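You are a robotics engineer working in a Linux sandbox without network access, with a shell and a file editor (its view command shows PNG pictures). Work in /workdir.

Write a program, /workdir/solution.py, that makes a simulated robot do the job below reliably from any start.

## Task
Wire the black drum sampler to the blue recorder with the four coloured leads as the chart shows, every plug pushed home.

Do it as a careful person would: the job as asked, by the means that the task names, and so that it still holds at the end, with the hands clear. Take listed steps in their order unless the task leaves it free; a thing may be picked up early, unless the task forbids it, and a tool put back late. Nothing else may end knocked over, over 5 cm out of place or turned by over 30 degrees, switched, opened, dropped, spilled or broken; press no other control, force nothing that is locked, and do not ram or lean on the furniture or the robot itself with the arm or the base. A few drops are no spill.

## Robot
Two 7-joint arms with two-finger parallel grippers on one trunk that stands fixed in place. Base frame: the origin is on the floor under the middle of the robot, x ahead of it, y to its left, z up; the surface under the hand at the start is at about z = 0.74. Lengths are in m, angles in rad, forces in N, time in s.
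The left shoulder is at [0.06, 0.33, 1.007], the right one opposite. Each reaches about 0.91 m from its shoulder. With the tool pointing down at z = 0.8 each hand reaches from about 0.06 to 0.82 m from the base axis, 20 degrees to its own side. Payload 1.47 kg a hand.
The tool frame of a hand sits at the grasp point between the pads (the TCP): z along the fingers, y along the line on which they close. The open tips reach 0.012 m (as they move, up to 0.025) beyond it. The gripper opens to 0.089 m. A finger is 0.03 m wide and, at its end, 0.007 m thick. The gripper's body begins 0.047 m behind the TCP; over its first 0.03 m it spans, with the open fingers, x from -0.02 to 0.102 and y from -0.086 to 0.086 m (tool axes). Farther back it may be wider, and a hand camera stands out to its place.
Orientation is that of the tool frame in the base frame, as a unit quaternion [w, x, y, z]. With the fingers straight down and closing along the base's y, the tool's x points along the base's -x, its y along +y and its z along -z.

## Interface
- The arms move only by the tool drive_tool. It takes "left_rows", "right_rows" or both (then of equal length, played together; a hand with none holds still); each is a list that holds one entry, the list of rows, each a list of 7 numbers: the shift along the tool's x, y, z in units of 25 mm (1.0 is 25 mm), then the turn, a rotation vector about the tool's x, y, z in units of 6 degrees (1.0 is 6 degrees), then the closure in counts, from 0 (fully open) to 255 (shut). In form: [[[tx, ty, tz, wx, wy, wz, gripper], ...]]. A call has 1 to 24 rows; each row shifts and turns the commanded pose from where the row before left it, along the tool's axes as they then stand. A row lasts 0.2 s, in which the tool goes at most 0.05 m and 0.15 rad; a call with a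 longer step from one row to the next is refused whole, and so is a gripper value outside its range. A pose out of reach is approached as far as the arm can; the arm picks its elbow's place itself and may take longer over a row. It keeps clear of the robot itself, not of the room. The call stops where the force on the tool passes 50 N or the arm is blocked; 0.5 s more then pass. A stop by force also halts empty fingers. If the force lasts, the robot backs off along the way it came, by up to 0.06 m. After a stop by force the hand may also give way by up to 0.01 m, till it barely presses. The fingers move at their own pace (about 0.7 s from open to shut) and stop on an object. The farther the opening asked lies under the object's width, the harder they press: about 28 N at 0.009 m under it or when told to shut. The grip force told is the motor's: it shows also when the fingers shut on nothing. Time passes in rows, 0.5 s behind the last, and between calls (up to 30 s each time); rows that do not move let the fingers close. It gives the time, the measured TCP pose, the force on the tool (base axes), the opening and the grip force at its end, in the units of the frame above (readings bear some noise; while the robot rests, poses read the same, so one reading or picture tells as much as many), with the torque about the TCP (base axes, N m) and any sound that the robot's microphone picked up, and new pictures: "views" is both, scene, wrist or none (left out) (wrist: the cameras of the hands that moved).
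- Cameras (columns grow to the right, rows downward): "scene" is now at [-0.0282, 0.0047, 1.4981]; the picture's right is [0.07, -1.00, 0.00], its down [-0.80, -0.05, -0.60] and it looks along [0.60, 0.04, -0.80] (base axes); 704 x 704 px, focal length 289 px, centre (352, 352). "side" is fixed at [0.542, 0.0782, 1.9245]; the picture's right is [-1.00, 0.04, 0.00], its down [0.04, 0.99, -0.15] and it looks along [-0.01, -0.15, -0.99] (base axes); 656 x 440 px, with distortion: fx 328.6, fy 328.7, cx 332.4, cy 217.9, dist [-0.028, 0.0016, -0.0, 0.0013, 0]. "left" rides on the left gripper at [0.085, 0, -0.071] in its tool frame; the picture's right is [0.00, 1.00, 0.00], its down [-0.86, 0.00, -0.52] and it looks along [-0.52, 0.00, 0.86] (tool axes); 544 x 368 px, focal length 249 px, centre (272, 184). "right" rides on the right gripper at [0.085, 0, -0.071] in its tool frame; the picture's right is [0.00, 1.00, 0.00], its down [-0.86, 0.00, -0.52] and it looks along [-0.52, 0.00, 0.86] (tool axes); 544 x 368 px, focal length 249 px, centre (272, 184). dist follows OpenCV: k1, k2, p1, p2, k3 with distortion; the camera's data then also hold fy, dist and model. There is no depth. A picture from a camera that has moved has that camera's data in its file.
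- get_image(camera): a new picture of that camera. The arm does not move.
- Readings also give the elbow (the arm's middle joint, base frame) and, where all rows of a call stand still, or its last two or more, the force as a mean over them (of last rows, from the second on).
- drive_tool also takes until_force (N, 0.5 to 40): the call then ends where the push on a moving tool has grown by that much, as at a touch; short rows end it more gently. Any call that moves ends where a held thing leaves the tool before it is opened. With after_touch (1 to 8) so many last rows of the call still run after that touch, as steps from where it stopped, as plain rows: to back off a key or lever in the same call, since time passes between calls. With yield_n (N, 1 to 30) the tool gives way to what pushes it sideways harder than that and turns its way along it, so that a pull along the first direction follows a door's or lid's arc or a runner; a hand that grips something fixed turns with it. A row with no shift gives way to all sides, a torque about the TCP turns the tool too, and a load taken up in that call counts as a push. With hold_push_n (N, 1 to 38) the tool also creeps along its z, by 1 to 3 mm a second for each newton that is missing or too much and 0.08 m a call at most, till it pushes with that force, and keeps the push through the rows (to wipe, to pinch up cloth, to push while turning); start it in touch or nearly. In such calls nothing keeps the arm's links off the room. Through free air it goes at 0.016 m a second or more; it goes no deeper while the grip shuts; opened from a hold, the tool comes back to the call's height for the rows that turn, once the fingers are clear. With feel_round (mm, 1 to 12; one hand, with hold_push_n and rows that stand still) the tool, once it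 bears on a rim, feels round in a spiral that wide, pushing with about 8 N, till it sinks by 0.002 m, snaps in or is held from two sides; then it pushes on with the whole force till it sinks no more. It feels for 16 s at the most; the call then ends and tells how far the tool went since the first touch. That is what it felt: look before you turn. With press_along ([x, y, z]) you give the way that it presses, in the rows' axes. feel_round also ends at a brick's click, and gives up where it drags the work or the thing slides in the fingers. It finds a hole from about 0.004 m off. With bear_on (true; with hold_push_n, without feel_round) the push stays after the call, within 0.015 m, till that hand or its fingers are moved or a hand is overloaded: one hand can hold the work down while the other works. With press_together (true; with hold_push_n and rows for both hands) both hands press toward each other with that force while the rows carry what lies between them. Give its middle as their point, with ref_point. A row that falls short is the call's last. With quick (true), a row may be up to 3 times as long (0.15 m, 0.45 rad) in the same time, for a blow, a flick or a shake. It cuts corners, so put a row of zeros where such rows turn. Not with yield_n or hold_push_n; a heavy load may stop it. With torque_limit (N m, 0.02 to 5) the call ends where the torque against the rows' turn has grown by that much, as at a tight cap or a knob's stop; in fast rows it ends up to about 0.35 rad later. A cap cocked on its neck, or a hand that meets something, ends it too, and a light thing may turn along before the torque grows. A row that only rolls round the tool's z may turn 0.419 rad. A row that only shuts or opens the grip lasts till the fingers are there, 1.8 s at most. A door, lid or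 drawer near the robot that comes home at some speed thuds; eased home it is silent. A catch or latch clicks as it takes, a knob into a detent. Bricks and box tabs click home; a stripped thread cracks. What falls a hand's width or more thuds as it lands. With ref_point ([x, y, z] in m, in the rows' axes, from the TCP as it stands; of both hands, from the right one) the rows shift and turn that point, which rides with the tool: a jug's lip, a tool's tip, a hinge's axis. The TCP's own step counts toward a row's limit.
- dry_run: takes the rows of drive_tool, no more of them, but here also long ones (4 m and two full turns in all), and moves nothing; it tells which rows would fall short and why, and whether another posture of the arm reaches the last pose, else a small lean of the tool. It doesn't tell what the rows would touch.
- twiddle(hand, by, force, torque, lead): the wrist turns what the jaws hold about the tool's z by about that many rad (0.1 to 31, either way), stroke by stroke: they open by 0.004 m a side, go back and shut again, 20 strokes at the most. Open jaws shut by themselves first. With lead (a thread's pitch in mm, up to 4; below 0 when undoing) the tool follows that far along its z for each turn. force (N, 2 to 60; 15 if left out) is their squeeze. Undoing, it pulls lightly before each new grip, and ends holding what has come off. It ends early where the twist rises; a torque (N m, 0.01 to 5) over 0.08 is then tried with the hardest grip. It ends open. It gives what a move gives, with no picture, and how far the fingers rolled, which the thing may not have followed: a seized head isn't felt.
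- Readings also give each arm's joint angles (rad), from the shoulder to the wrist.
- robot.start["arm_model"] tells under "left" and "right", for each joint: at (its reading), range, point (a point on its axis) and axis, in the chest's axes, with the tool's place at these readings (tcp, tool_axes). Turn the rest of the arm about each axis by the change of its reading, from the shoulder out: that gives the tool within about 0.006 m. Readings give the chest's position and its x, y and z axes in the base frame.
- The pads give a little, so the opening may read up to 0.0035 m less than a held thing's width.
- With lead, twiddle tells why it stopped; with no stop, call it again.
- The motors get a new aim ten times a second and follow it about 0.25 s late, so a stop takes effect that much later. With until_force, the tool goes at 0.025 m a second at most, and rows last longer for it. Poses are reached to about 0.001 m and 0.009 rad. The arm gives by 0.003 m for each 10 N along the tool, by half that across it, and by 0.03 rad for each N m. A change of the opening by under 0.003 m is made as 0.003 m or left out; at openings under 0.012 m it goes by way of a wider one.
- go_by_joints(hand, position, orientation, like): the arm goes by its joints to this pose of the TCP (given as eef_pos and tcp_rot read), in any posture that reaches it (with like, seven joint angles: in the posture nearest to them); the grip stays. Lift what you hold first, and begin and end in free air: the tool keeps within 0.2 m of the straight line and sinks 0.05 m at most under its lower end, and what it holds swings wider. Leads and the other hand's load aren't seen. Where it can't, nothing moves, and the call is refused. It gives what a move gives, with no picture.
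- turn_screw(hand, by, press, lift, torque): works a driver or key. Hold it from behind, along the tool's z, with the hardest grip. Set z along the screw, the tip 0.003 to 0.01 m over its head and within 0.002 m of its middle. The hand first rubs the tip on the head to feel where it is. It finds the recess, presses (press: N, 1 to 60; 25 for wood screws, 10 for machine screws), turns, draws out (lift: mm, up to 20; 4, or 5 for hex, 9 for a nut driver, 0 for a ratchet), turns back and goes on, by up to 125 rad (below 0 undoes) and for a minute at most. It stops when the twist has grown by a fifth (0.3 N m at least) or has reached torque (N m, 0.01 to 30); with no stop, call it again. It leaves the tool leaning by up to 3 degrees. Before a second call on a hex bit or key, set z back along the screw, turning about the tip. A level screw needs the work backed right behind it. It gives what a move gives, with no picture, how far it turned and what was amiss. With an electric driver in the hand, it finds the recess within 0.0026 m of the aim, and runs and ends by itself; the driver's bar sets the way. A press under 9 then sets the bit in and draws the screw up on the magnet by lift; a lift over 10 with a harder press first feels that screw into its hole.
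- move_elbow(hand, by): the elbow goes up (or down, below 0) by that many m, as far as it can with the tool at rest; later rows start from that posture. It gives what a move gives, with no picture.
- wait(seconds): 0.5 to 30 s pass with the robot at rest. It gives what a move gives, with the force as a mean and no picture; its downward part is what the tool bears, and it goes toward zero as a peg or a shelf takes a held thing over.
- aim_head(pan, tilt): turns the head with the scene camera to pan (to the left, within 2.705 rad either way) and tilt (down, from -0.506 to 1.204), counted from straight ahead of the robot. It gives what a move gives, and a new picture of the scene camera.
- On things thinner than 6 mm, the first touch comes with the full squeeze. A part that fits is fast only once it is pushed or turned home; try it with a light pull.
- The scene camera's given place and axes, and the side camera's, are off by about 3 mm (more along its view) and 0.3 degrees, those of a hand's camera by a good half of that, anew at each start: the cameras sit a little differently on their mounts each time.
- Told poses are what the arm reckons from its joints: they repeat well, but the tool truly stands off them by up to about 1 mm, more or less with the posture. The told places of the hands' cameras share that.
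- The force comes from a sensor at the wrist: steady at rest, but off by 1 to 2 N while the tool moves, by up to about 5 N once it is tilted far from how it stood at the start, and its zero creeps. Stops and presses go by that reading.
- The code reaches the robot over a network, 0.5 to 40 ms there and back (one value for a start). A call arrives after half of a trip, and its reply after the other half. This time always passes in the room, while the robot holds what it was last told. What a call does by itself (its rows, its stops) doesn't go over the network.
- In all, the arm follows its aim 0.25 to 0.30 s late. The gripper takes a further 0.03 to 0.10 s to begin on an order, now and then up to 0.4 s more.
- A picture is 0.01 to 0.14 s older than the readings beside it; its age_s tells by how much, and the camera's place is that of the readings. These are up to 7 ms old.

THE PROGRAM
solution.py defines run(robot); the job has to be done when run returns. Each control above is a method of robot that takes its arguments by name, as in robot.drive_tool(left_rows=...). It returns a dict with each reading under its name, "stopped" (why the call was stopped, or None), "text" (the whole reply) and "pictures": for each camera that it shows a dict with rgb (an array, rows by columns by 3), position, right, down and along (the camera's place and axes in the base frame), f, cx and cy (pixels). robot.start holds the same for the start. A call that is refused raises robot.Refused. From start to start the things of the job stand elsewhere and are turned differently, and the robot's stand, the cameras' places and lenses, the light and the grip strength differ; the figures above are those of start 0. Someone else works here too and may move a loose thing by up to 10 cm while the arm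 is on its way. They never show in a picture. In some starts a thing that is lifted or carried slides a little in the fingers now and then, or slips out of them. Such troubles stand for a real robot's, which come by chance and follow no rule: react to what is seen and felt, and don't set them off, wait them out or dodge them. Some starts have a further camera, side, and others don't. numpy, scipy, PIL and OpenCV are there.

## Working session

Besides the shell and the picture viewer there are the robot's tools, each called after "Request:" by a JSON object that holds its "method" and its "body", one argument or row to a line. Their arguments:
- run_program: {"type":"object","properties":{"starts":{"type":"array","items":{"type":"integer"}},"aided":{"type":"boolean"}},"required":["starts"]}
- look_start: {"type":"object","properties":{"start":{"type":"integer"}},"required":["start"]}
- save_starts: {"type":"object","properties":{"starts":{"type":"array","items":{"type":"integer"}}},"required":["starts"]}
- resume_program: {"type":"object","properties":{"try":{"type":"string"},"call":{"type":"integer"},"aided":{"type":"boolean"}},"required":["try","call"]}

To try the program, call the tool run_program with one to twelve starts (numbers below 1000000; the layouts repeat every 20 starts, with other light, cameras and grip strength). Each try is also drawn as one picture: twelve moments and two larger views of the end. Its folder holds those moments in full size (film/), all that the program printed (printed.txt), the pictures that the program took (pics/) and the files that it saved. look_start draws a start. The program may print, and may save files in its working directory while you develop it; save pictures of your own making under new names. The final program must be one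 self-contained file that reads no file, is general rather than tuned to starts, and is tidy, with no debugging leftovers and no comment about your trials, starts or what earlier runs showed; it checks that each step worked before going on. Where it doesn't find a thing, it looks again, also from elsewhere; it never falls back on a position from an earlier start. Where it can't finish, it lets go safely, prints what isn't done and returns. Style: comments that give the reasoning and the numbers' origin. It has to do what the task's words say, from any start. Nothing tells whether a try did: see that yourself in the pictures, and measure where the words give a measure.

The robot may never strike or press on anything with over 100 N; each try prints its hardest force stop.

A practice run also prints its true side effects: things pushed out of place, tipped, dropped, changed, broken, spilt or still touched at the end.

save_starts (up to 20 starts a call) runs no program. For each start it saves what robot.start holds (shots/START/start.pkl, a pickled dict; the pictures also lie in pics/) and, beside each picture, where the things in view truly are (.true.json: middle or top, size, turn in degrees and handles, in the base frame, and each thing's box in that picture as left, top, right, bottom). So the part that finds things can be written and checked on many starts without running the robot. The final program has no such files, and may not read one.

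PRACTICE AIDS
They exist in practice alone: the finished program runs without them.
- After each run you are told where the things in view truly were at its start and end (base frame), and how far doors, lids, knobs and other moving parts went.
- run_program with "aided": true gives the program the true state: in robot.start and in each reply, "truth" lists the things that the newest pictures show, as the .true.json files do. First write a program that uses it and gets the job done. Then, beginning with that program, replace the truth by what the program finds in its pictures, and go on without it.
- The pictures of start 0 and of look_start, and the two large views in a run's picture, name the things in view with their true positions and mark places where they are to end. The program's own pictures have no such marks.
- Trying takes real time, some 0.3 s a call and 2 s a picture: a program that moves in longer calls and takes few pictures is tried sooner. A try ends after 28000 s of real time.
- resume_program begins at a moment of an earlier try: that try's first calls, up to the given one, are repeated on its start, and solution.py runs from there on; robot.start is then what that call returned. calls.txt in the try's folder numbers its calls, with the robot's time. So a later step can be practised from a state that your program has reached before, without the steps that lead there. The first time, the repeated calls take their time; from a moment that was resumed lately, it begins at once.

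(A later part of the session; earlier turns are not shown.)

```bash
cd /workdir && ls && cat build.sh && wc -l src/*.py dev.py && ls runs | tail -30
```

```text
base.py
brief.sh
build.sh
dev.py
exp.sh
geo.py
kin.py
lib.py
mont.py
pic.py
pics
runs
shots
solution.py
src
start0
sub.py
sv
t_aim.py
t_boxes.py
t_cord.py
t_diff.py
t_hand.py
t_inhand.py
t_lay.py
t_layouts.py
t_ortho.py
t_plan.py
t_plugs.py
t_reg.py
t_regshow.py
t_show.py
t_state.py
t_strip.py
tmp
#!/bin/bash
cd /workdir
if [ "$1" = final ]; then cat src/*.py | grep -vE '^\s*(log|record|check_plug)\(' > solution.py; else cat src/*.py dev.py > solution.py; fi
python3 -c "import ast;ast.parse(open('/workdir/solution.py').read())"
   68 src/a_head.py
   75 src/b_view.py
  185 src/c_boxes.py
   62 src/d_shapes.py
  200 src/e_plugs.py
   59 src/e_view_in_hand.py
  145 src/f_hand.py
  251 src/g_plan.py
  552 src/h_job.py
   56 dev.py
 1653 total
020_start25
020_start26
020_start29
020_start31
020_start32
020_start34
020_start35
020_start36
020_start37
020_start39
024_start1001
024_start1009
024_start1020
024_start1029
024_start1032
024_start1038
024_start1045
024_start1055
025_start40
025_start42
025_start43
025_start44
025_start47
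025_start48
025_start50
025_start52
025_start53
025_start55
025_start58
025_start59
```

```bash
cd /workdir && cat src/a_head.py src/b_view.py src/c_boxes.py src/d_shapes.py
```

```text
"""Wires the drum sampler to the recorder with four leads, as the chart on the table shows.

The head camera finds the recorder; the hand cameras then measure the jacks and read the chart.
Each plug is found on the table, gripped by its barrel, measured in the fingers and pushed into its
jack until it snaps home.  A plug that can't be gripped where it lies is first drawn into the open.
At the end all eight are checked from above, and any in doubt is pressed again.

Lengths are in m, angles in rad, forces in N.  A pose is a pair (position, rotation matrix).
"""
import itertools
from collections import namedtuple

import cv2
import numpy as np
from scipy import ndimage
from scipy.optimize import least_squares
from scipy.spatial import ConvexHull
from scipy.spatial.transform import Rotation

# ---------------------------------------------------------------------------------------------
# Sizes of the things.  The table's height is the task's; the rest was measured in the hand
# cameras' pictures and by touch.
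TABLE_Z = 0.74
JACK_Z = TABLE_Z + 0.045        # the jacks' axes
JACK_PITCH = 0.040
RING_R, HOLE_R = 0.0085, 0.004  # the bright ring round a jack, and the dark disc in it
BOX_WIDTH, BOX_DEPTH, BOX_TOP = 0.170, 0.092, TABLE_Z + 0.082
BOX_SPACING = 0.21              # middle to middle; only used to aim the first look
CHART_WIDTH, CHART_HEIGHT = 0.42, 0.265
CHART_LEAN = 0.45               # backward, from upright
BAR_LENGTH = 0.203              # the chart's coloured bars

# A plug, along its axis from the tail where the cord leaves it: black strain relief, coloured
# barrel, metal pin.
RELIEF_END, BARREL_END, PLUG_LENGTH = 0.013, 0.047, 0.076
PIN_LENGTH = PLUG_LENGTH - BARREL_END
BARREL_MIDDLE = (RELIEF_END + BARREL_END) / 2
BARREL_R, PIN_R, CORD_R = 0.007, 0.0032, 0.002
CORD_LENGTH = 0.42              # from tail to tail
PLUG_Z = TABLE_Z + BARREL_R     # axis of a plug that lies on the table

TIP_Z = 0.0247                  # the nearly shut fingertips beyond the TCP, felt on the table
FINGER_HALF = 0.016             # half a finger's width, and a millimetre
SAFE_Z = BOX_TOP + 0.085        # with the TCP here, the whole gripper passes over the boxes at any lean used

BOXES = ("sampler", "recorder")
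COLOURS = ("red", "yellow", "green", "white")
X, Y, Z = np.eye(3)


def heading(yaw):
    """The level unit vector at this angle from the base's x."""
    return np.array([np.cos(yaw), np.sin(yaw), 0.0])


def bearing(vector):
    return np.arctan2(vector[1], vector[0])


def wrap(angle):
    return (angle + np.pi) % (2 * np.pi) - np.pi


def ramp(value, low, high):
    """0 at low and beyond, 1 at high and beyond, a straight line between."""
    return np.clip((value - low) / (high - low), 0.0, 1.0)


# ---------------------------------------------------------------------------------------------
# Pictures

class View:
    """A picture with its camera's place, white-balanced on the grey table."""

    def __init__(self, picture):
        self.position = np.array(picture["position"], float)
        self.axes = np.array([picture[k] for k in ("right", "down", "along")], float)
        self.f = picture["f"]
        self.centre = np.array([picture["cx"], picture["cy"]]) - 0.5
        self.rgb = picture["rgb"].astype(np.float32)
        burnt = self.rgb >= 250
        self.rgb /= self._cast()
        # A channel at the camera's limit is truly at least as bright as the others.
        self.rgb = np.where(burnt, self.rgb.max(-1, keepdims=True), self.rgb)
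        self.burnt = ramp(picture["rgb"].min(-1).astype(np.float32), 242, 250)

    def _cast(self):
        """The commonest tint among the well-lit pixels: that of the table, walls and chart."""
        pixels = cv2.blur(self.rgb, (5, 5))[::4, ::4].reshape(-1, 3) + 1
        pixels = pixels[(pixels[:, 1] > 0.7 * np.median(pixels[:, 1])) & (pixels.max(1) < 250)]
        if len(pixels) == 0:
            return np.ones(3, np.float32)
        tint = np.log(pixels / pixels[:, 1:2])
        middle = np.zeros(3)
        for reach in (0.45, 0.25, 0.15):
            near = np.linalg.norm(tint - middle, axis=1) < reach
            if near.any():
                middle = np.median(tint[near], axis=0)
        return np.exp(middle).astype(np.float32)

    def project(self, points):
        local = (np.asarray(points) - self.position) @ self.axes.T
        return self.centre + self.f * local[..., :2] / np.maximum(local[..., 2:], 1e-3)

    def on_level(self, pixels, z):
        """Where the rays of these pixels meet the level plane at z."""
        flat = (np.asarray(pixels, float) - self.centre) / self.f
        rays = flat @ self.axes[:2] + self.axes[2]
        return self.position + rays * (z - self.position[2]) / rays[..., 2:]

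    def sees(self, points):
        pixels = self.project(points)
        return np.all((pixels > 1) & (pixels < np.array(self.rgb.shape[1::-1]) - 2), axis=-1)

    def sample(self, points, image=None):
        """The colours seen at these points (any array of them), or the values of a like image there."""
        image = self.rgb if image is None else image
        pixels = self.project(points).astype(np.float32)
        grid = pixels if pixels.ndim == 3 else pixels.reshape(1, -1, 2)
        values = cv2.remap(image, grid, None, cv2.INTER_LINEAR, borderMode=cv2.BORDER_REPLICATE)
        return values.reshape(pixels.shape[:-1] + image.shape[2:])


def plane_grid(middle, across, down, width, height, step):
    """Points of a rectangle in space, as the rows and columns of a straightened picture."""
    u = np.arange(-width / 2, width / 2 + step / 2, step)
    v = np.arange(-height / 2, height / 2 + step / 2, step)
    return middle + u[None, :, None] * across + v[:, None, None] * down


def disc(size):
    return cv2.getStructuringElement(cv2.MORPH_ELLIPSE, (size, size))


def tints(rgb):
    """How red, yellow, green and blue each colour is: about 0 for grey, 0.3 to 0.7 for a lead."""
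    red, green, blue = np.moveaxis(rgb, -1, 0) / (rgb.max(-1) + 12.0)
    return {"red": red - green - np.abs(green - blue),
            "yellow": green - blue - 1.5 * np.maximum(np.abs(red - green - 0.135) - 0.135, 0.0),
            "green": green - np.maximum(red, blue),
            "blue": blue - red}


# ---------------------------------------------------------------------------------------------
# The two boxes and the chart

class Panel:
    """A box's front with its row of four jacks, numbered from the left."""

    def __init__(self, x, y, z, yaw):
        self.middle = np.array([x, y, z])
        self.yaw = yaw
        self.inward = heading(yaw)
        self.left = heading(yaw + np.pi / 2)

    def jack(self, index):
        return self.middle + (1.5 - index) * JACK_PITCH * self.left

    def jacks(self):
        return np.array([self.jack(i) for i in range(4)])


def find_recorder(view):
    """The middle of the recorder's front, to a few cm, from its blue; None if it isn't seen."""
    step = 0.003
    grid = plane_grid(np.array([0.62, 0.0, JACK_Z]), -Y, -X, 1.3, 0.7, step)
    blue = ((tints(view.sample(grid))["blue"] > 0.27) & view.sees(grid)).astype(np.uint8)
    # Closing joins what lettering and glare cut apart.
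    blue = cv2.morphologyEx(blue, cv2.MORPH_OPEN, np.ones((2, 2)))
    blue = cv2.morphologyEx(blue, cv2.MORPH_CLOSE, np.ones((7, 7)))
    _, _, stats, _ = cv2.connectedComponentsWithStats(blue)
    for column, row, width, height, area in sorted(stats[1:].tolist(), key=lambda s: -s[4]):
        if 0.7 < width * step / BOX_WIDTH < 1.5 and area * step ** 2 > 0.004:
            # The blob's near edge is the box's foot, which lies lower than the plane of the grid.
            foot = view.project(grid[row + height - 1, column + width // 2])
            return view.on_level(foot, TABLE_Z) + (JACK_Z - TABLE_Z) * Z
    return None


def ring_shape(radius):
    """The brightness of a jack's ring at these distances from its middle."""
    ring = ramp(radius, HOLE_R - 0.001, HOLE_R + 0.001) * ramp(radius, RING_R + 0.001, RING_R - 0.001)
    return ring.astype(np.float32)


def ring_match(grey, step):
    """Correlation of a straightened picture of a panel with a jack's ring, at every pixel."""
    half = int(round(1.3 * RING_R / step))
    ring = ring_shape(np.hypot(*np.mgrid[-half:half + 1, -half:half + 1]) * step)
    return np.pad(cv2.matchTemplate(grey, ring, cv2.TM_CCOEFF_NORMED), half, constant_values=-1)


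def peak_point(score, grid, row, column):
    """The point in space of a peak of the score, between the pixels (top of a parabola)."""
    point = grid[row, column].copy()
    for dr, dc in ((1, 0), (0, 1)):
        before, here, after = (score[row + k * dr, column + k * dc] for k in (-1, 0, 1))
        shift = 0.5 * (before - after) / min(before - 2 * here + after, -1e-6)
        point += np.clip(shift, -1, 1) * (grid[row + dr, column + dc] - grid[row, column])
    return point


def find_jack_rows(view, about):
    """The pixels of each whole row of four jacks near this point, by the box's name."""
    step = 0.0005
    grid = plane_grid(about, -Y, -Z, 0.56, 0.11, step)
    score = ring_match(view.sample(grid).mean(-1), step)
    peaks = (score == ndimage.maximum_filter(score, 21)) & (score > 0.55) & view.sees(grid)
    pixels = np.array([view.project(peak_point(score, grid, r, c)) for r, c in zip(*np.nonzero(peaks))])
    quality = score[peaks]
    if len(pixels) < 4:
        return {}
    # At the jacks' height, a true row is straight and has the jacks' pitch; letters don't.
    points = view.on_level(pixels, JACK_Z)
    rows = {}
    for first, last in itertools.permutations(range(len(points)), 2):
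        span = points[first] - points[last]
        if abs(np.linalg.norm(span) - 3 * JACK_PITCH) > 0.005 or span[1] < 2.6 * JACK_PITCH:
            continue
        expected = points[first] - np.outer(np.arange(4) / 3, span)
        distance = np.linalg.norm(expected[:, None] - points[None], axis=-1)
        if distance.min(1).max() > 0.004:
            continue
        members = distance.argmin(1)
        paint = np.median(view.sample((expected[1:] + expected[:-1]) / 2), axis=0)
        name = "recorder" if tints(paint)["blue"] > 0.27 else "sampler"
        if name not in rows or quality[members].mean() > rows[name][0]:
            rows[name] = quality[members].mean(), pixels[members]
    return {name: row[1] for name, row in rows.items()}


def fit_panel(sightings):
    """The panel that explains these (view, four pixels) pairs best."""
    def misfit(pose):
        jacks = Panel(*pose).jacks()
        errors = [(view.project(jacks) - pixels).ravel() for view, pixels in sightings]
        # The known height steadies the depth: 2 mm (the camera's error) counts as half a pixel.
        return np.append(np.concatenate(errors), (pose[2] - JACK_Z) / 0.004)

    view, pixels = sightings[0]
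    start = np.append(view.on_level(pixels, JACK_Z).mean(0), 0.0)
    return Panel(*least_squares(misfit, start, x_scale=[0.001, 0.001, 0.001, 0.01]).x)


def glyph(ink):
    """The writing in a patch of ink strengths, cut out and stretched to one size; or None."""
    labels, count = ndimage.label(ink > 0.45 * np.percentile(ink, 98))
    sizes = np.bincount(labels.ravel())
    sizes[0] = 0
    if count == 0:
        return None
    rows, columns = np.nonzero(sizes[labels] > 0.12 * sizes.max())
    cut = ink[rows.min():rows.max() + 1, columns.min():columns.max() + 1].astype(np.float32)
    cut = cv2.GaussianBlur(cv2.resize(cut, (64, 24), interpolation=cv2.INTER_AREA), (0, 0), 1.5)
    cut -= cut.mean()
    return cut / (np.linalg.norm(cut) + 1e-9)


def panel_labels(view, panel):
    """The white writing over each of the four jacks."""
    labels = []
    for jack in panel.jacks():
        grid = plane_grid(jack + 0.0205 * Z, -panel.left, -Z, JACK_PITCH - 0.001, 0.019, 0.0004)
        grey = view.sample(grid).mean(-1)
        labels.append(glyph(grey - np.percentile(grey, 25)))
    return labels


def match_writing(on_chart, on_panel):
    """For each text of the chart the jack with the same text; None unless that is clear."""
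    if any(g is None for g in on_chart + on_panel):
        return None
    likeness = np.array([[np.sum(a * b) for b in on_panel] for a in on_chart])
    totals = sorted((likeness[range(4), order].sum(), order) for order in itertools.permutations(range(4)))
    (second, _), (best, order) = totals[-2:]
    return order if best > 1.4 and best - second > 0.2 else None


def read_chart(view, about, labels):
    """Reads the chart that stands near this point.

    Each row has the name of a sampler jack, a bar in a lead's colour and the number of a
    recorder jack.  Names and numbers are told by their likeness to the writing on the panels.
    Returns ({colour: {box: jack index}}, middle of the bars), or None.
    """
    step = 0.001
    up = Z * np.cos(CHART_LEAN) + X * np.sin(CHART_LEAN)
    grid = plane_grid(about, -Y, -up, 0.76, 0.36, step)
    rgb = view.sample(grid)
    tint = tints(rgb)
    bars = {}
    for colour in COLOURS[:3]:
        _, _, stats, _ = cv2.connectedComponentsWithStats((tint[colour] > 0.2).astype(np.uint8))
        fitting = [s for s in stats[1:] if 0.13 < s[2] * step < 0.3 and s[3] * step < 0.05]
        if not fitting:
            return None
        column, row, width, height, _ = max(fitting, key=lambda s: s[4])
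        bars[colour] = column, column + width, row + height / 2
    left, right, _ = np.median(list(bars.values()), axis=0)
    length = right - left
    grey = rgb.mean(-1).astype(np.float32)
    ink = 1 - grey / (cv2.morphologyEx(grey, cv2.MORPH_CLOSE, np.ones((21, 21))) + 1)

    def strip(row, pitch, start, end):
        """The ink of a row between two places that are counted in bar lengths from the bar's left."""
        return ink[max(int(row - 0.48 * pitch), 0):int(row + 0.48 * pitch),
                   max(int(left + start * length), 0):int(left + end * length)]

    # The white bar is only outlined.  It is the row that fills a gap between the coloured ones,
    # or else the neighbouring row that has a number.
    levels = sorted(bar[2] for bar in bars.values())
    pitch = np.diff(levels).min()
    free = [row for row in (levels[0] - pitch, levels[0] + pitch, levels[1] + pitch, levels[2] + pitch)
            if np.abs(row - np.array(levels)).min() > 0.5 * pitch and pitch < row < len(ink) - pitch]
    if not free:
        return None
    rows = {colour: bar[2] for colour, bar in bars.items()}
    rows["white"] = max(free, key=lambda row: (strip(row, pitch, 1.05, 1.3) > 0.3).any(1).sum())
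    names = match_writing([glyph(strip(rows[c], 0.8 * pitch, -0.62, -0.03)) for c in COLOURS], labels["sampler"])
    numbers = match_writing([glyph(strip(rows[c], pitch, 1.05, 1.27)) for c in COLOURS], labels["recorder"])
    if names is None or numbers is None:
        return None
    wiring = {c: {"sampler": names[i], "recorder": numbers[i]} for i, c in enumerate(COLOURS)}
    # The bars' true length tells how far along the ray the chart stands.
    seen = grid[int(np.mean(list(rows.values()))), int(left + length / 2)]
    return wiring, view.position + (seen - view.position) * BAR_LENGTH / (length * step)


# ---------------------------------------------------------------------------------------------
# Shapes that the gripper keeps clear of, and that hide parts of a picture

class Solid:
    """A convex body, given by its corners."""

    def __init__(self, corners):
        self.corners = np.array(corners)
        self.faces = ConvexHull(self.corners).equations

    def distance(self, points):
        """How far the nearest of the points stays outside (a little more, near a corner)."""
        return (points @ self.faces[:, :3].T + self.faces[:, 3]).max(1).min()


def block(origin, yaw, along, across, heights):
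    """An upright block with these (from, to) extents about a point, turned by yaw."""
    return Solid([origin + a * heading(yaw) + b * heading(yaw + np.pi / 2) + h * Z
                  for a in along for b in across for h in heights])


def box_solid(panel):
    return block(panel.middle * (1, 1, 0), panel.yaw, (0, BOX_DEPTH), (-BOX_WIDTH / 2, BOX_WIDTH / 2),
                 (TABLE_Z, BOX_TOP))


def chart_solid(bars, yaw):
    """The leaning board and its prop.  The bars' middle lies 0.035 right of the board's."""
    slope = np.tan(CHART_LEAN)
    foot = bars + 0.035 * heading(yaw + np.pi / 2) - (bars[2] - TABLE_Z) * (Z + slope * heading(yaw))
    outline = (0, 0), (slope * CHART_HEIGHT, CHART_HEIGHT), (0.19, 0)
    return Solid([foot + a * heading(yaw) + h * Z + side * CHART_WIDTH / 2 * heading(yaw + np.pi / 2)
                  for a, h in outline for side in (-1, 1)])


def finger_sections(gap):
    """(z, inner y, outer y) along a finger in the tool's frame, from its tip to its knuckle."""
    tip = TIP_Z - 0.012 * ramp(gap, 0.035, 0.089)
    widths = (0.0, 0.007), (0.018, 0.007), (0.022, 0.010), (0.036, 0.011), (0.042, 0.018), (0.054, 0.033)
    return [(tip - up, gap / 2, gap / 2 + width) for up, width in widths]


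def gripper_points(gap):
    """Points all over the outside of the gripper, its camera and the wrist, in the tool's frame."""
    points = [(x, side * y, z) for z, inner, outer in finger_sections(gap)
              for x in (-FINGER_HALF, 0, FINGER_HALF) for y in (inner, outer) for side in (-1, 1)]
    # The body's figures are the task's; with the fingers nearly shut its links stand in to 0.06.
    half = max(0.06, gap / 2 + 0.042)
    for z in (-0.047, -0.06, -0.08, -0.11):
        points += [(x, y, z) for x in (-0.02, 0, 0.02) for y in np.linspace(-half, half, 7)]
        points += [(x, y, z) for x in (0.04, 0.06, 0.08, 0.102) for y in np.linspace(-0.045, 0.045, 5)]
    points += [(0.048 * np.cos(a), 0.048 * np.sin(a), z)
               for a in np.arange(0, 2 * np.pi, np.pi / 6) for z in np.arange(-0.09, -0.3, -0.03)]
    return np.array(points)


def finger_solids(position, rotation, gap):
    """The two fingers of a hand in this pose."""
    return [Solid([position + rotation @ (x, side * y, z) for z, inner, outer in finger_sections(gap)
                   for x in (-FINGER_HALF, FINGER_HALF) for y in (inner, outer)]) for side in (-1, 1)]
```

```bash
cd /workdir && cat src/e_plugs.py src/e_view_in_hand.py src/f_hand.py
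```

```text
# ---------------------------------------------------------------------------------------------
# Plugs and cords on the table

# From the most that the grey table and the other leads show of a tint, to what the lead itself shows.
TINT_RANGE = {"red": (0.08, 0.35), "yellow": (0.12, 0.4), "green": (0.05, 0.25)}
PLUG_SCORE = 0.42   # a plug in plain view scores 0.7 to 1, a half-hidden one about 0.5
CORD_STEP = 0.008   # two cord widths: short enough to follow its tightest bends


class Plug:
    """A plug that lies on the table: the middle of its barrel, the way its pin points, and the map that shows it."""

    def __init__(self, colour, middle, yaw, table, score=0.0):
        self.colour, self.middle, self.yaw, self.table, self.score = colour, middle, wrap(yaw), table, score

    def at(self, along):
        """The point of its axis so far from its tail."""
        return self.middle + (along - BARREL_MIDDLE) * heading(self.yaw)

    def moved(self, pivot, shift, turn):
        """The plug turned about a point, and shifted."""
        middle = pivot + shift + Rotation.from_rotvec(turn * Z).apply(self.middle - pivot)
        return Plug(self.colour, middle, self.yaw + turn, self.table)

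    def solid(self):
        return block(self.at(0), self.yaw, (0, PLUG_LENGTH), (-BARREL_R, BARREL_R), (-BARREL_R, BARREL_R))


class TableMap:
    """A picture straightened onto the plugs' level, a millimetre to the pixel, and what is where in it.

    The layers run from 0 to 1: two for each lead's colour, and "dark" for small black things.
    """
    STEP = 0.001

    def __init__(self, view, middle, width, depth, hiding):
        self.grid = plane_grid(np.array([*middle[:2], PLUG_Z]), -Y, -X, width, depth, self.STEP)
        self.eye = view.position
        hidden = np.zeros(view.rgb.shape[:2], np.uint8)
        for solid in hiding:
            outline = cv2.convexHull(np.clip(view.project(solid.corners), -5000, 5000).astype(np.int32))
            cv2.fillConvexPoly(hidden, outline, 1)
        seen = view.sees(self.grid) & (view.sample(self.grid, hidden) == 0)
        rgb = view.sample(self.grid)
        # A median over three barrel widths gives the table's colour, in light and in shade.
        table = cv2.medianBlur(np.clip(rgb, 0, 255).astype(np.uint8), 41) + np.float32(1)
        layers = {**self._coloured(rgb, table), **self._white(rgb, table.mean(-1), view.sample(self.grid, view.burnt)),
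                  "dark": ramp(rgb.max(-1) / table.mean(-1), 0.78, 0.38), "seen": 1.0}
        self.layers = {name: (layer * seen).astype(np.float32) for name, layer in layers.items()}

    @staticmethod
    def _coloured(rgb, table):
        tint, table_tint, layers = tints(rgb), tints(table), {}
        glare = ramp(rgb.max(-1) / np.minimum(table.max(-1), 225), 1.0, 1.1)
        for colour, span in TINT_RANGE.items():
            plain = layers[colour + " cord"] = ramp(tint[colour], *span)
            # Glare pales up to 9 mm of a barrel's width, and may leave a white streak in it.
            pale = ramp(tint[colour] - table_tint[colour], 0.02, 0.07) * cv2.dilate(plain, disc(19))
            layers[colour] = np.maximum(plain, glare * cv2.morphologyEx(np.maximum(plain, pale), cv2.MORPH_CLOSE, disc(9)))
        return layers

    @staticmethod
    def _white(rgb, table, burnt):
        grey = cv2.GaussianBlur(rgb.mean(-1), (0, 0), 0.7)
        colourless = ramp(np.ptp(rgb, axis=-1) / (grey + 12), 0.4, 0.25)
        # In bright light the white runs into the camera's limit and has less to spare.  Where the
        # table is burnt out as well, only its shadow sets a barrel off.
        spare = np.clip(0.45 * (255 / table - 1), 0.08, 0.22)
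        white = np.maximum(ramp((grey / table - 1) / spare, 0.2, 1.0), burnt)
        # A white cord outshines both its sides; a bright patch of table beside a shadow doesn't.
        sides = cv2.morphologyEx(grey, cv2.MORPH_OPEN, disc(11)) + 1
        cord = ramp((grey / sides - 1) / spare, 0.3, 0.8) * np.maximum(ramp(grey / table, 0.95, 1.05), burnt)
        return {"white": white * colourless, "white cord": cord * colourless}

    def read(self, layer, points):
        """A layer's values at these places (x, y)."""
        offset = (self.grid[0, 0, :2] - points[..., :2]) / self.STEP
        return ndimage.map_coordinates(self.layers[layer], np.moveaxis(offset, -1, 0), order=1)

    def shows(self, plug):
        """Whether the place of this plug is in plain view."""
        return self.read("seen", np.array([plug.at(s) for s in np.linspace(-0.02, BARREL_END + 0.01, 8)])).min() > 0.9

    def patch(self, layer, poses, along, across, rounded=True):
        """A layer at these mm along and across each pose (x, y, yaw): [pose, across, along].

        A rounded thing looks the wider the more it is seen from its side, and the patch widens with it.
        """
        x, y, yaw = np.atleast_2d(poses).T[:, :, None, None]
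        a, b = np.array(np.meshgrid(along, across)) * 0.001
        if rounded:
            aside = (self.eye[1] - y) * np.cos(yaw) - (self.eye[0] - x) * np.sin(yaw)
            b = b * np.hypot(1, aside / (self.eye[2] - PLUG_Z))
        points = [x + a * np.cos(yaw) - b * np.sin(yaw), y + a * np.sin(yaw) + b * np.cos(yaw)]
        return self.read(layer, np.stack(points, -1))

    def likeness(self, colour, poses):
        """How like a plug the map is with the barrel's middle at each pose; 1 at best."""
        def mean(layer, along, across):
            return self.patch(layer, poses, along, across).mean((1, 2))

        # The colour ends at the barrel's flanks and corners.  The clearer side counts most, since the
        # lead's other plug, or burnt-out table, may lie against the other.
        beyond = np.sort([mean(colour, np.linspace(-14, 14, 5), (9 * side, 11 * side))
                          + 0.5 * mean(colour, (-25, -22, 22, 25), (6 * side,)) for side in (-1, 1)], axis=0)
        barrel = mean(colour, np.linspace(-16, 16, 9), (-5, -4, 0, 4, 5)) - 0.8 * beyond[0] - 0.2 * beyond[1]
        # The relief is black and narrow, though its shadow may lie on one side.
        relief = (mean("dark", (-27, -24.5, -22), (-1.5, 0, 1.5))
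                  - np.minimum(mean("dark", (-27, -24), (-8,)), mean("dark", (-27, -24), (8,))))
        cord = self.patch(colour, poses, (-38, -42, -46), np.linspace(-8, 8, 11)).max(1).mean(1)
        return ramp(barrel, 0.2, 1.0) * ramp(relief, 0.15, 0.7) * (0.7 + 0.3 * cord)

    def centred(self, colour, pose):
        """The pose moved onto the middle line of barrel and relief, and along it till the relief is in its place."""
        across, along = np.arange(-10, 10.1, 0.5), np.arange(-35, 15.1, 1.0)
        for _ in range(3):
            body = self.patch(colour, pose, along, across)[0]
            relief = self.patch("dark", pose, along, across)[0] ** 2 * (np.abs(across) < 5)[:, None]
            mass = np.where(along < -21, relief * (along > -28), body * (along > -15)) + 1e-6
            slope, side = np.polyfit(along, across @ mass / mass.sum(0), 1, w=np.sqrt(mass.sum(0)))
            # No light hides the relief's black, nor does a barrel's shadow reach its middle line.
            black = ramp(relief[np.abs(across) < 2].min(0), 0.05, 0.3) * (along < -11) + 1e-6
            ahead = along @ black / black.sum() + 1000 * (BARREL_MIDDLE - RELIEF_END / 2)
            shift = ahead * heading(pose[2]) + side * heading(pose[2] + np.pi / 2)
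            pose = pose + (*shift[:2] * 0.001, slope)
        return pose

    def plugs(self):
        """The plugs that show, the clearest first."""
        return distinct(plug for colour in COLOURS for plug in self._candidates(colour))

    def _candidates(self, colour):
        # A 9 mm mean keeps a barrel and loses a cord.
        thick = cv2.blur(cv2.blur(self.layers[colour], (9, 9)), (5, 5))
        alone = thick - cv2.blur(self.layers[colour], (33, 33))
        by_relief = cv2.dilate(self.layers["dark"], np.ones((65, 65))) > 0.6
        peaks = (alone == ndimage.maximum_filter(alone, 13)) & (alone > 0.2) & by_relief
        for seed in self.grid[peaks][np.argsort(-alone[peaks])[:40]]:
            trials = np.array([[*(seed + shift * heading(yaw))[:2], yaw]
                               for yaw in np.arange(0, 2 * np.pi, np.pi / 18) for shift in np.arange(-4, 5) * 0.003])
            scores = self.likeness(colour, trials)
            if scores.max() > 0.6 * PLUG_SCORE:
                pose = self.centred(colour, trials[scores.argmax()])
                score = self.likeness(colour, pose)[0]
                # Centring goes astray where part of the plug is hidden.
                pose = pose if score > 0.6 * scores.max() else trials[scores.argmax()]
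                if max(score, scores.max()) > PLUG_SCORE:
                    yield Plug(colour, np.array([*pose[:2], PLUG_Z]), pose[2], self, max(score, scores.max()))

    def ridge(self, colour, poses, along):
        """How like a cord the map is over this stretch (mm) of each pose's line; 1 at best."""
        lines = self.patch(colour + " cord", poses, along, (-6, -1, 0, 1, 6)).mean(2)
        return lines[:, 1:4].mean(1) - lines[:, [0, 4]].min(1)

    def shown_at(self, points):
        """Where points in space show in the map: what lies higher, farther from the camera."""
        return self.eye + (points - self.eye) * (PLUG_Z - self.eye[2]) / (points[..., 2:] - self.eye[2])

    def cord(self, colour, tail, yaw):
        """Follows a cord from the tail of a plug that points along yaw, for as long as it shows plainly.

        Returns (length from the tail, point, yaw of the way back to the tail) at every second step.
        """
        points, yaw = [self.shown_at(tail)], yaw + np.pi
        turns = np.linspace(-0.6, 0.6, 25)
        while len(points) * CORD_STEP < CORD_LENGTH:
            # Looking 20 mm ahead bridges a cord that lies across.
            scores = self.ridge(colour, [(*points[-1][:2], yaw + turn) for turn in turns], np.arange(4, 21, 2))
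            best = np.argmax(scores - 0.15 * np.abs(turns))
            if scores[best] < 0.15:
                break
            yaw += turns[best]
            points.append(points[-1] + CORD_STEP * heading(yaw))
        return [(CORD_STEP * i, points[i], bearing(points[i - 2] - points[i + 2])) for i in range(4, len(points) - 2, 2)]

    def cord_near(self, colour, point, yaw):
        """This point moved aside onto a cord that runs about along yaw; None if there is none."""
        trials = np.array([(*(point + aside * heading(yaw + np.pi / 2))[:2], yaw + turn)
                           for aside in np.arange(-0.014, 0.0141, 0.001) for turn in np.linspace(-0.4, 0.4, 9)])
        scores = self.ridge(colour, trials, np.arange(-14, 15, 2))
        return np.array([*trials[scores.argmax(), :2], point[2]]) if scores.max() > 0.25 else None

    def clutter(self, colour, points, yaw, inner, outer):
        """The most that other leads cover of two strips, as long as a finger is wide, beside any of these points."""
        across = np.linspace(inner, outer, 8) * 1000
        strips = [(x, y, yaw) for x, y, _ in self.shown_at(points)], np.linspace(-18, 18, 19), np.append(-across, across)
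        return sum(self.patch(other + " cord", *strips, rounded=False).mean((1, 2)).max()
                   for other in COLOURS if other != colour)


def distinct(plugs):
    """Of plugs that share a barrel or a relief only the clearest; the clearest first."""
    kept = []
    for plug in sorted(plugs, key=lambda p: -p.score):
        if all(np.linalg.norm(plug.at(along) - other.at(along)) > 0.011
               for other in kept for along in (RELIEF_END / 2, BARREL_MIDDLE)):
            kept.append(plug)
    return kept


# ---------------------------------------------------------------------------------------------
# A plug in the fingers, and the jack before it

# The mix of red, green and blue in which a lead stands out from black, metal and the blue panel.
# It leaves some weight to white, for the glare on a barrel.
PAINT = {"red": (1, -0.7, 0), "yellow": (1, 0, -0.7), "green": (-0.35, 1, -0.35), "white": (1, 0, 0)}


def measure_plug(view, tail, forward, aside, colour):
    """Compares a held plug with where it is believed to be (its tail's place, and two of its axes).

    Goes by the two sharpest edges: where the cord meets the relief, and the barrel's front.
    Returns how far the plug has slid forward, how much longer it looks (it tilts up, or is
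    nearer) and how far aside it shows; or None if it isn't there.
    """
    step = 0.00025
    along, across = np.arange(-0.02, 0.08, step), np.arange(-0.012, 0.012 + step / 2, step)
    rgb = view.sample(tail + along[None, :, None] * forward + across[:, None, None] * aside)
    paint = np.maximum(rgb @ PAINT[colour], 0)
    paint = np.log(paint + 0.1 * np.percentile(paint, 90) + 5)
    eye = view.position - tail

    def edge(lines, up, low, high):
        """The steepest fall, forward, along these lines, for an edge this far over the plug's axis."""
        places = along - up * (along - eye @ forward) / (eye @ np.cross(forward, aside))
        fall = -ndimage.gaussian_filter1d(paint[lines].mean(0), 3, order=1) * 0.003 / step
        best = np.argmax(np.where((places > low) & (places < high), fall, -np.inf))
        return places[best], fall[best], best

    rear, rear_fall, column = edge(np.abs(across) < 0.0016, CORD_R, -0.013, 0.011)
    front, front_fall, _ = edge(np.abs(np.abs(across) - 0.004) < 0.001, 0.0057,
                                rear + BARREL_END - 0.012, rear + BARREL_END + 0.012)
    # In the worst light either edge still falls by 0.3.
    if min(rear_fall, front_fall) < 0.2:
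        return None
    # The barrel's middle line lies halfway between its two sides, where the fingers begin.
    barrel = paint[:, column + 80:column + 140].mean(1)
    slope = ndimage.gaussian_filter1d(barrel, 2, order=1)
    sides = across[np.argmax(slope * (across < -0.004))], across[np.argmin(slope * (across > 0.004))]
    return (rear + front - BARREL_END) / 2, front - rear - BARREL_END, np.mean(sides)


def ring_over_pin(view, jack, yaw):
    """Where on the panel the ring shows, within 7 mm of this jack's place; or None."""
    step, half = 0.00025, 40
    # The straightened picture leans with the hand, so that the pin always comes from below.
    aside = view.axes[0] - (view.axes[0] @ heading(yaw)) * heading(yaw)
    aside /= np.linalg.norm(aside)
    grid = plane_grid(jack, aside, np.cross(aside, heading(yaw)), 0.034, 0.034, step)
    down, across = np.mgrid[-half:half + 1, -half:half + 1] * step
    radius = np.hypot(down, across)
    # The pin hides the ring's foot, and the fingers come close to its sides.
    shown = (radius < 0.01) & (np.abs(across) < RING_R) & ((down < 0.001) | (np.abs(across) > 0.005))
    score = cv2.matchTemplate(view.sample(grid)[..., 0], ring_shape(radius), cv2.TM_CCOEFF_NORMED,
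                              mask=shown.astype(np.float32))
    row, column = np.unravel_index(np.argmax(np.nan_to_num(score)), score.shape)
    return grid[row + half, column + half] if score[row, column] > 0.6 else None


# ---------------------------------------------------------------------------------------------
# A hand

class Trouble(Exception):
    """A step did not go as planned.  The hand lets go, and the plug is looked for anew."""


class Moved(Exception):
    """From close by, things don't lie as the plan took them to."""


def tool_rotation(yaw, pitch=0.0, roll=0.0):
    """Fingers down, the camera behind them as seen along yaw; pitch leans their tips forward."""
    return Rotation.from_euler("ZXY", [yaw, roll, -pitch]).as_matrix() @ np.diag([-1.0, 1.0, -1.0])


def steps_between(start, end, shift, turn):
    """Evenly spaced poses (position, rotation) after start, up to end, no farther apart than given."""
    change = Rotation.from_matrix(start[1].T @ end[1]).as_rotvec()
    count = int(max(np.linalg.norm(end[0] - start[0]) / shift, np.linalg.norm(change) / turn)) + 1
    return [(start[0] + (end[0] - start[0]) * part, start[1] @ Rotation.from_rotvec(change * part).as_matrix())
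            for part in np.arange(1, count + 1) / count]


def steps_along(path, shift, turn):
    return [pose for start, end in zip(path, path[1:]) for pose in steps_between(start, end, shift, turn)]


def shifted(pose, shift):
    return pose[0] + shift, pose[1]


def clearance(path, gap, solids):
    """The least room between the gripper and the solids on a path of poses."""
    shape = gripper_points(gap)
    points = np.concatenate([position + shape @ rotation.T
                             for position, rotation in path[:1] + steps_along(path, 0.015, 0.15)])
    return min((solid.distance(points) for solid in solids), default=np.inf)


class Hand:
    """One arm with its gripper and camera, and its newest readings."""

    def __init__(self, robot, name):
        self.robot, self.name = robot, name
        self.side = 1 if name == "left" else -1
        self.shoulder = np.array([0.06, self.side * 0.33, 1.007])
        self.rest = np.array([0.42, self.side * 0.58, 1.05]), tool_rotation(self.side * 0.7)
        self.resting = False
        self.closure = 0
        self.note(robot.start)

    def note(self, reply):
        w, x, y, z = reply[self.name + "_tcp_rot"]
        self.pose = np.array(reply[self.name + "_eef_pos"]), Rotation.from_quat([x, y, z, w]).as_matrix()
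        self.gap = reply[self.name + "_finger_gap"]
        self.force = np.array(reply[self.name + "_ft_force"])
        self.stopped = reply["stopped"]

    def rows(self, path, shift, turn):
        poses = [self.pose] + steps_along([self.pose] + path, shift, turn)
        return [[*(a[1].T @ (b[0] - a[0]) / 0.025).tolist(),
                 *(Rotation.from_matrix(a[1].T @ b[1]).as_rotvec(degrees=True) / 6).tolist(), self.closure]
                for a, b in zip(poses, poses[1:])]

    def drive(self, rows, **options):
        """Plays rows till they end or are stopped; tells whether a snap was heard."""
        snapped = self.resting = False
        for first in range(0, len(rows), 24):
            reply = self.robot.drive_tool(**{self.name + "_rows": [rows[first:first + 24]]}, views="none", **options)
            self.note(reply)
            snapped |= "snap" in reply["text"]
            if self.stopped:
                break
        return snapped

    def move(self, *path, step=0.04, **options):
        """Goes through free air along the poses; anything that stops the hand is trouble."""
        self.drive(self.rows(list(path), step, 3 * step if step > 0.02 else 0.06), **options)
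        if self.stopped or np.linalg.norm(self.pose[0] - path[-1][0]) > 0.015:
            raise Trouble(f"the {self.name} hand did not get where it should: {self.stopped or 'out of reach'}")

    def settle(self, pose):
        """Takes out what is left between the reading and a pose that the hand has just gone to."""
        for _ in range(3):
            turn = Rotation.from_matrix(self.pose[1].T @ pose[1]).magnitude()
            if np.linalg.norm(self.pose[0] - pose[0]) > 0.0006 or turn > 0.008:
                self.move(pose)

    def feel(self, shift, force, step):
        """Goes straight on till the push has grown by this force; tells whether a snap was heard."""
        return self.drive(self.rows([shifted(self.pose, shift)], step, 1.0), until_force=force)

    def open_to(self, gap):
        closure = int(round(255 * (1 - gap / 0.089)))
        if closure != self.closure:
            self.closure = closure
            self.drive([[0, 0, 0, 0, 0, 0, closure]])

    def empty(self):
        """Even a cord keeps shut fingers 3 mm apart."""
        return self.gap < 0.0015

    def holds_barrel(self):
        """The pads give less than 1 mm on a barrel; a cord beside it adds 4 mm, and the relief is 6 mm thinner."""
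        return abs(self.gap - 2 * BARREL_R) < 0.002

    def may_reach(self, pose):
        """A quick guess from the arm's model: the wrist's axis lies 0.247 behind the TCP and 0.076
        aside of the fingers' line, and the straight arm ends 0.648 from the shoulder."""
        away = pose[0] - self.shoulder
        along = away @ pose[1][:, 2]
        wrist = np.hypot(along - 0.247, np.sqrt(away @ away - along ** 2) - 0.076)
        # The last joint's limit leaves little turn toward the other arm, and much away from it.
        outward = self.side * wrap(np.arctan2(-pose[1][0, 1], pose[1][1, 1]) - bearing(away))
        return 0.2 < wrist < 0.635 and -0.6 < outward < 2.9

    def reaches(self, path):
        try:
            reply = self.robot.dry_run(**{self.name + "_rows": [self.rows(path, 1.0, 1.6)]})
        except self.robot.Refused:
            return False
        return "every row is in reach" in reply["text"]

    def look(self):
        return View(self.robot.get_image(camera=self.name)["pictures"][self.name])

    def fingers(self):
        return finger_solids(*self.pose, self.gap)

    def go_to_rest(self):
        """Up, back and out to its own side, in a posture (elbow out) that is far from all joints' limits."""
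        if self.resting:
            return
        x, y, z = self.pose[0]
        raised = np.array([x, y, max(z, SAFE_Z)]), self.pose[1]
        # A move by joints may stray by 0.2, so it only begins high up and well in front of the chart.
        self.drive(self.rows([raised, (np.array([min(x, 0.45), y, self.rest[0][2]]), self.pose[1])], 0.04, 0.12))
        x, y, z, w = Rotation.from_matrix(self.rest[1]).as_quat().tolist()
        try:
            self.note(self.robot.go_by_joints(hand=self.name, position=self.rest[0].tolist(), orientation=[w, x, y, z],
                                              like=[-1.98, 0.98, 2.02, 1.88, -0.87, 1.74, -2.34]))
        except self.robot.Refused:
            self.drive(self.rows([self.rest], 0.04, 0.12))
        self.resting = True
```

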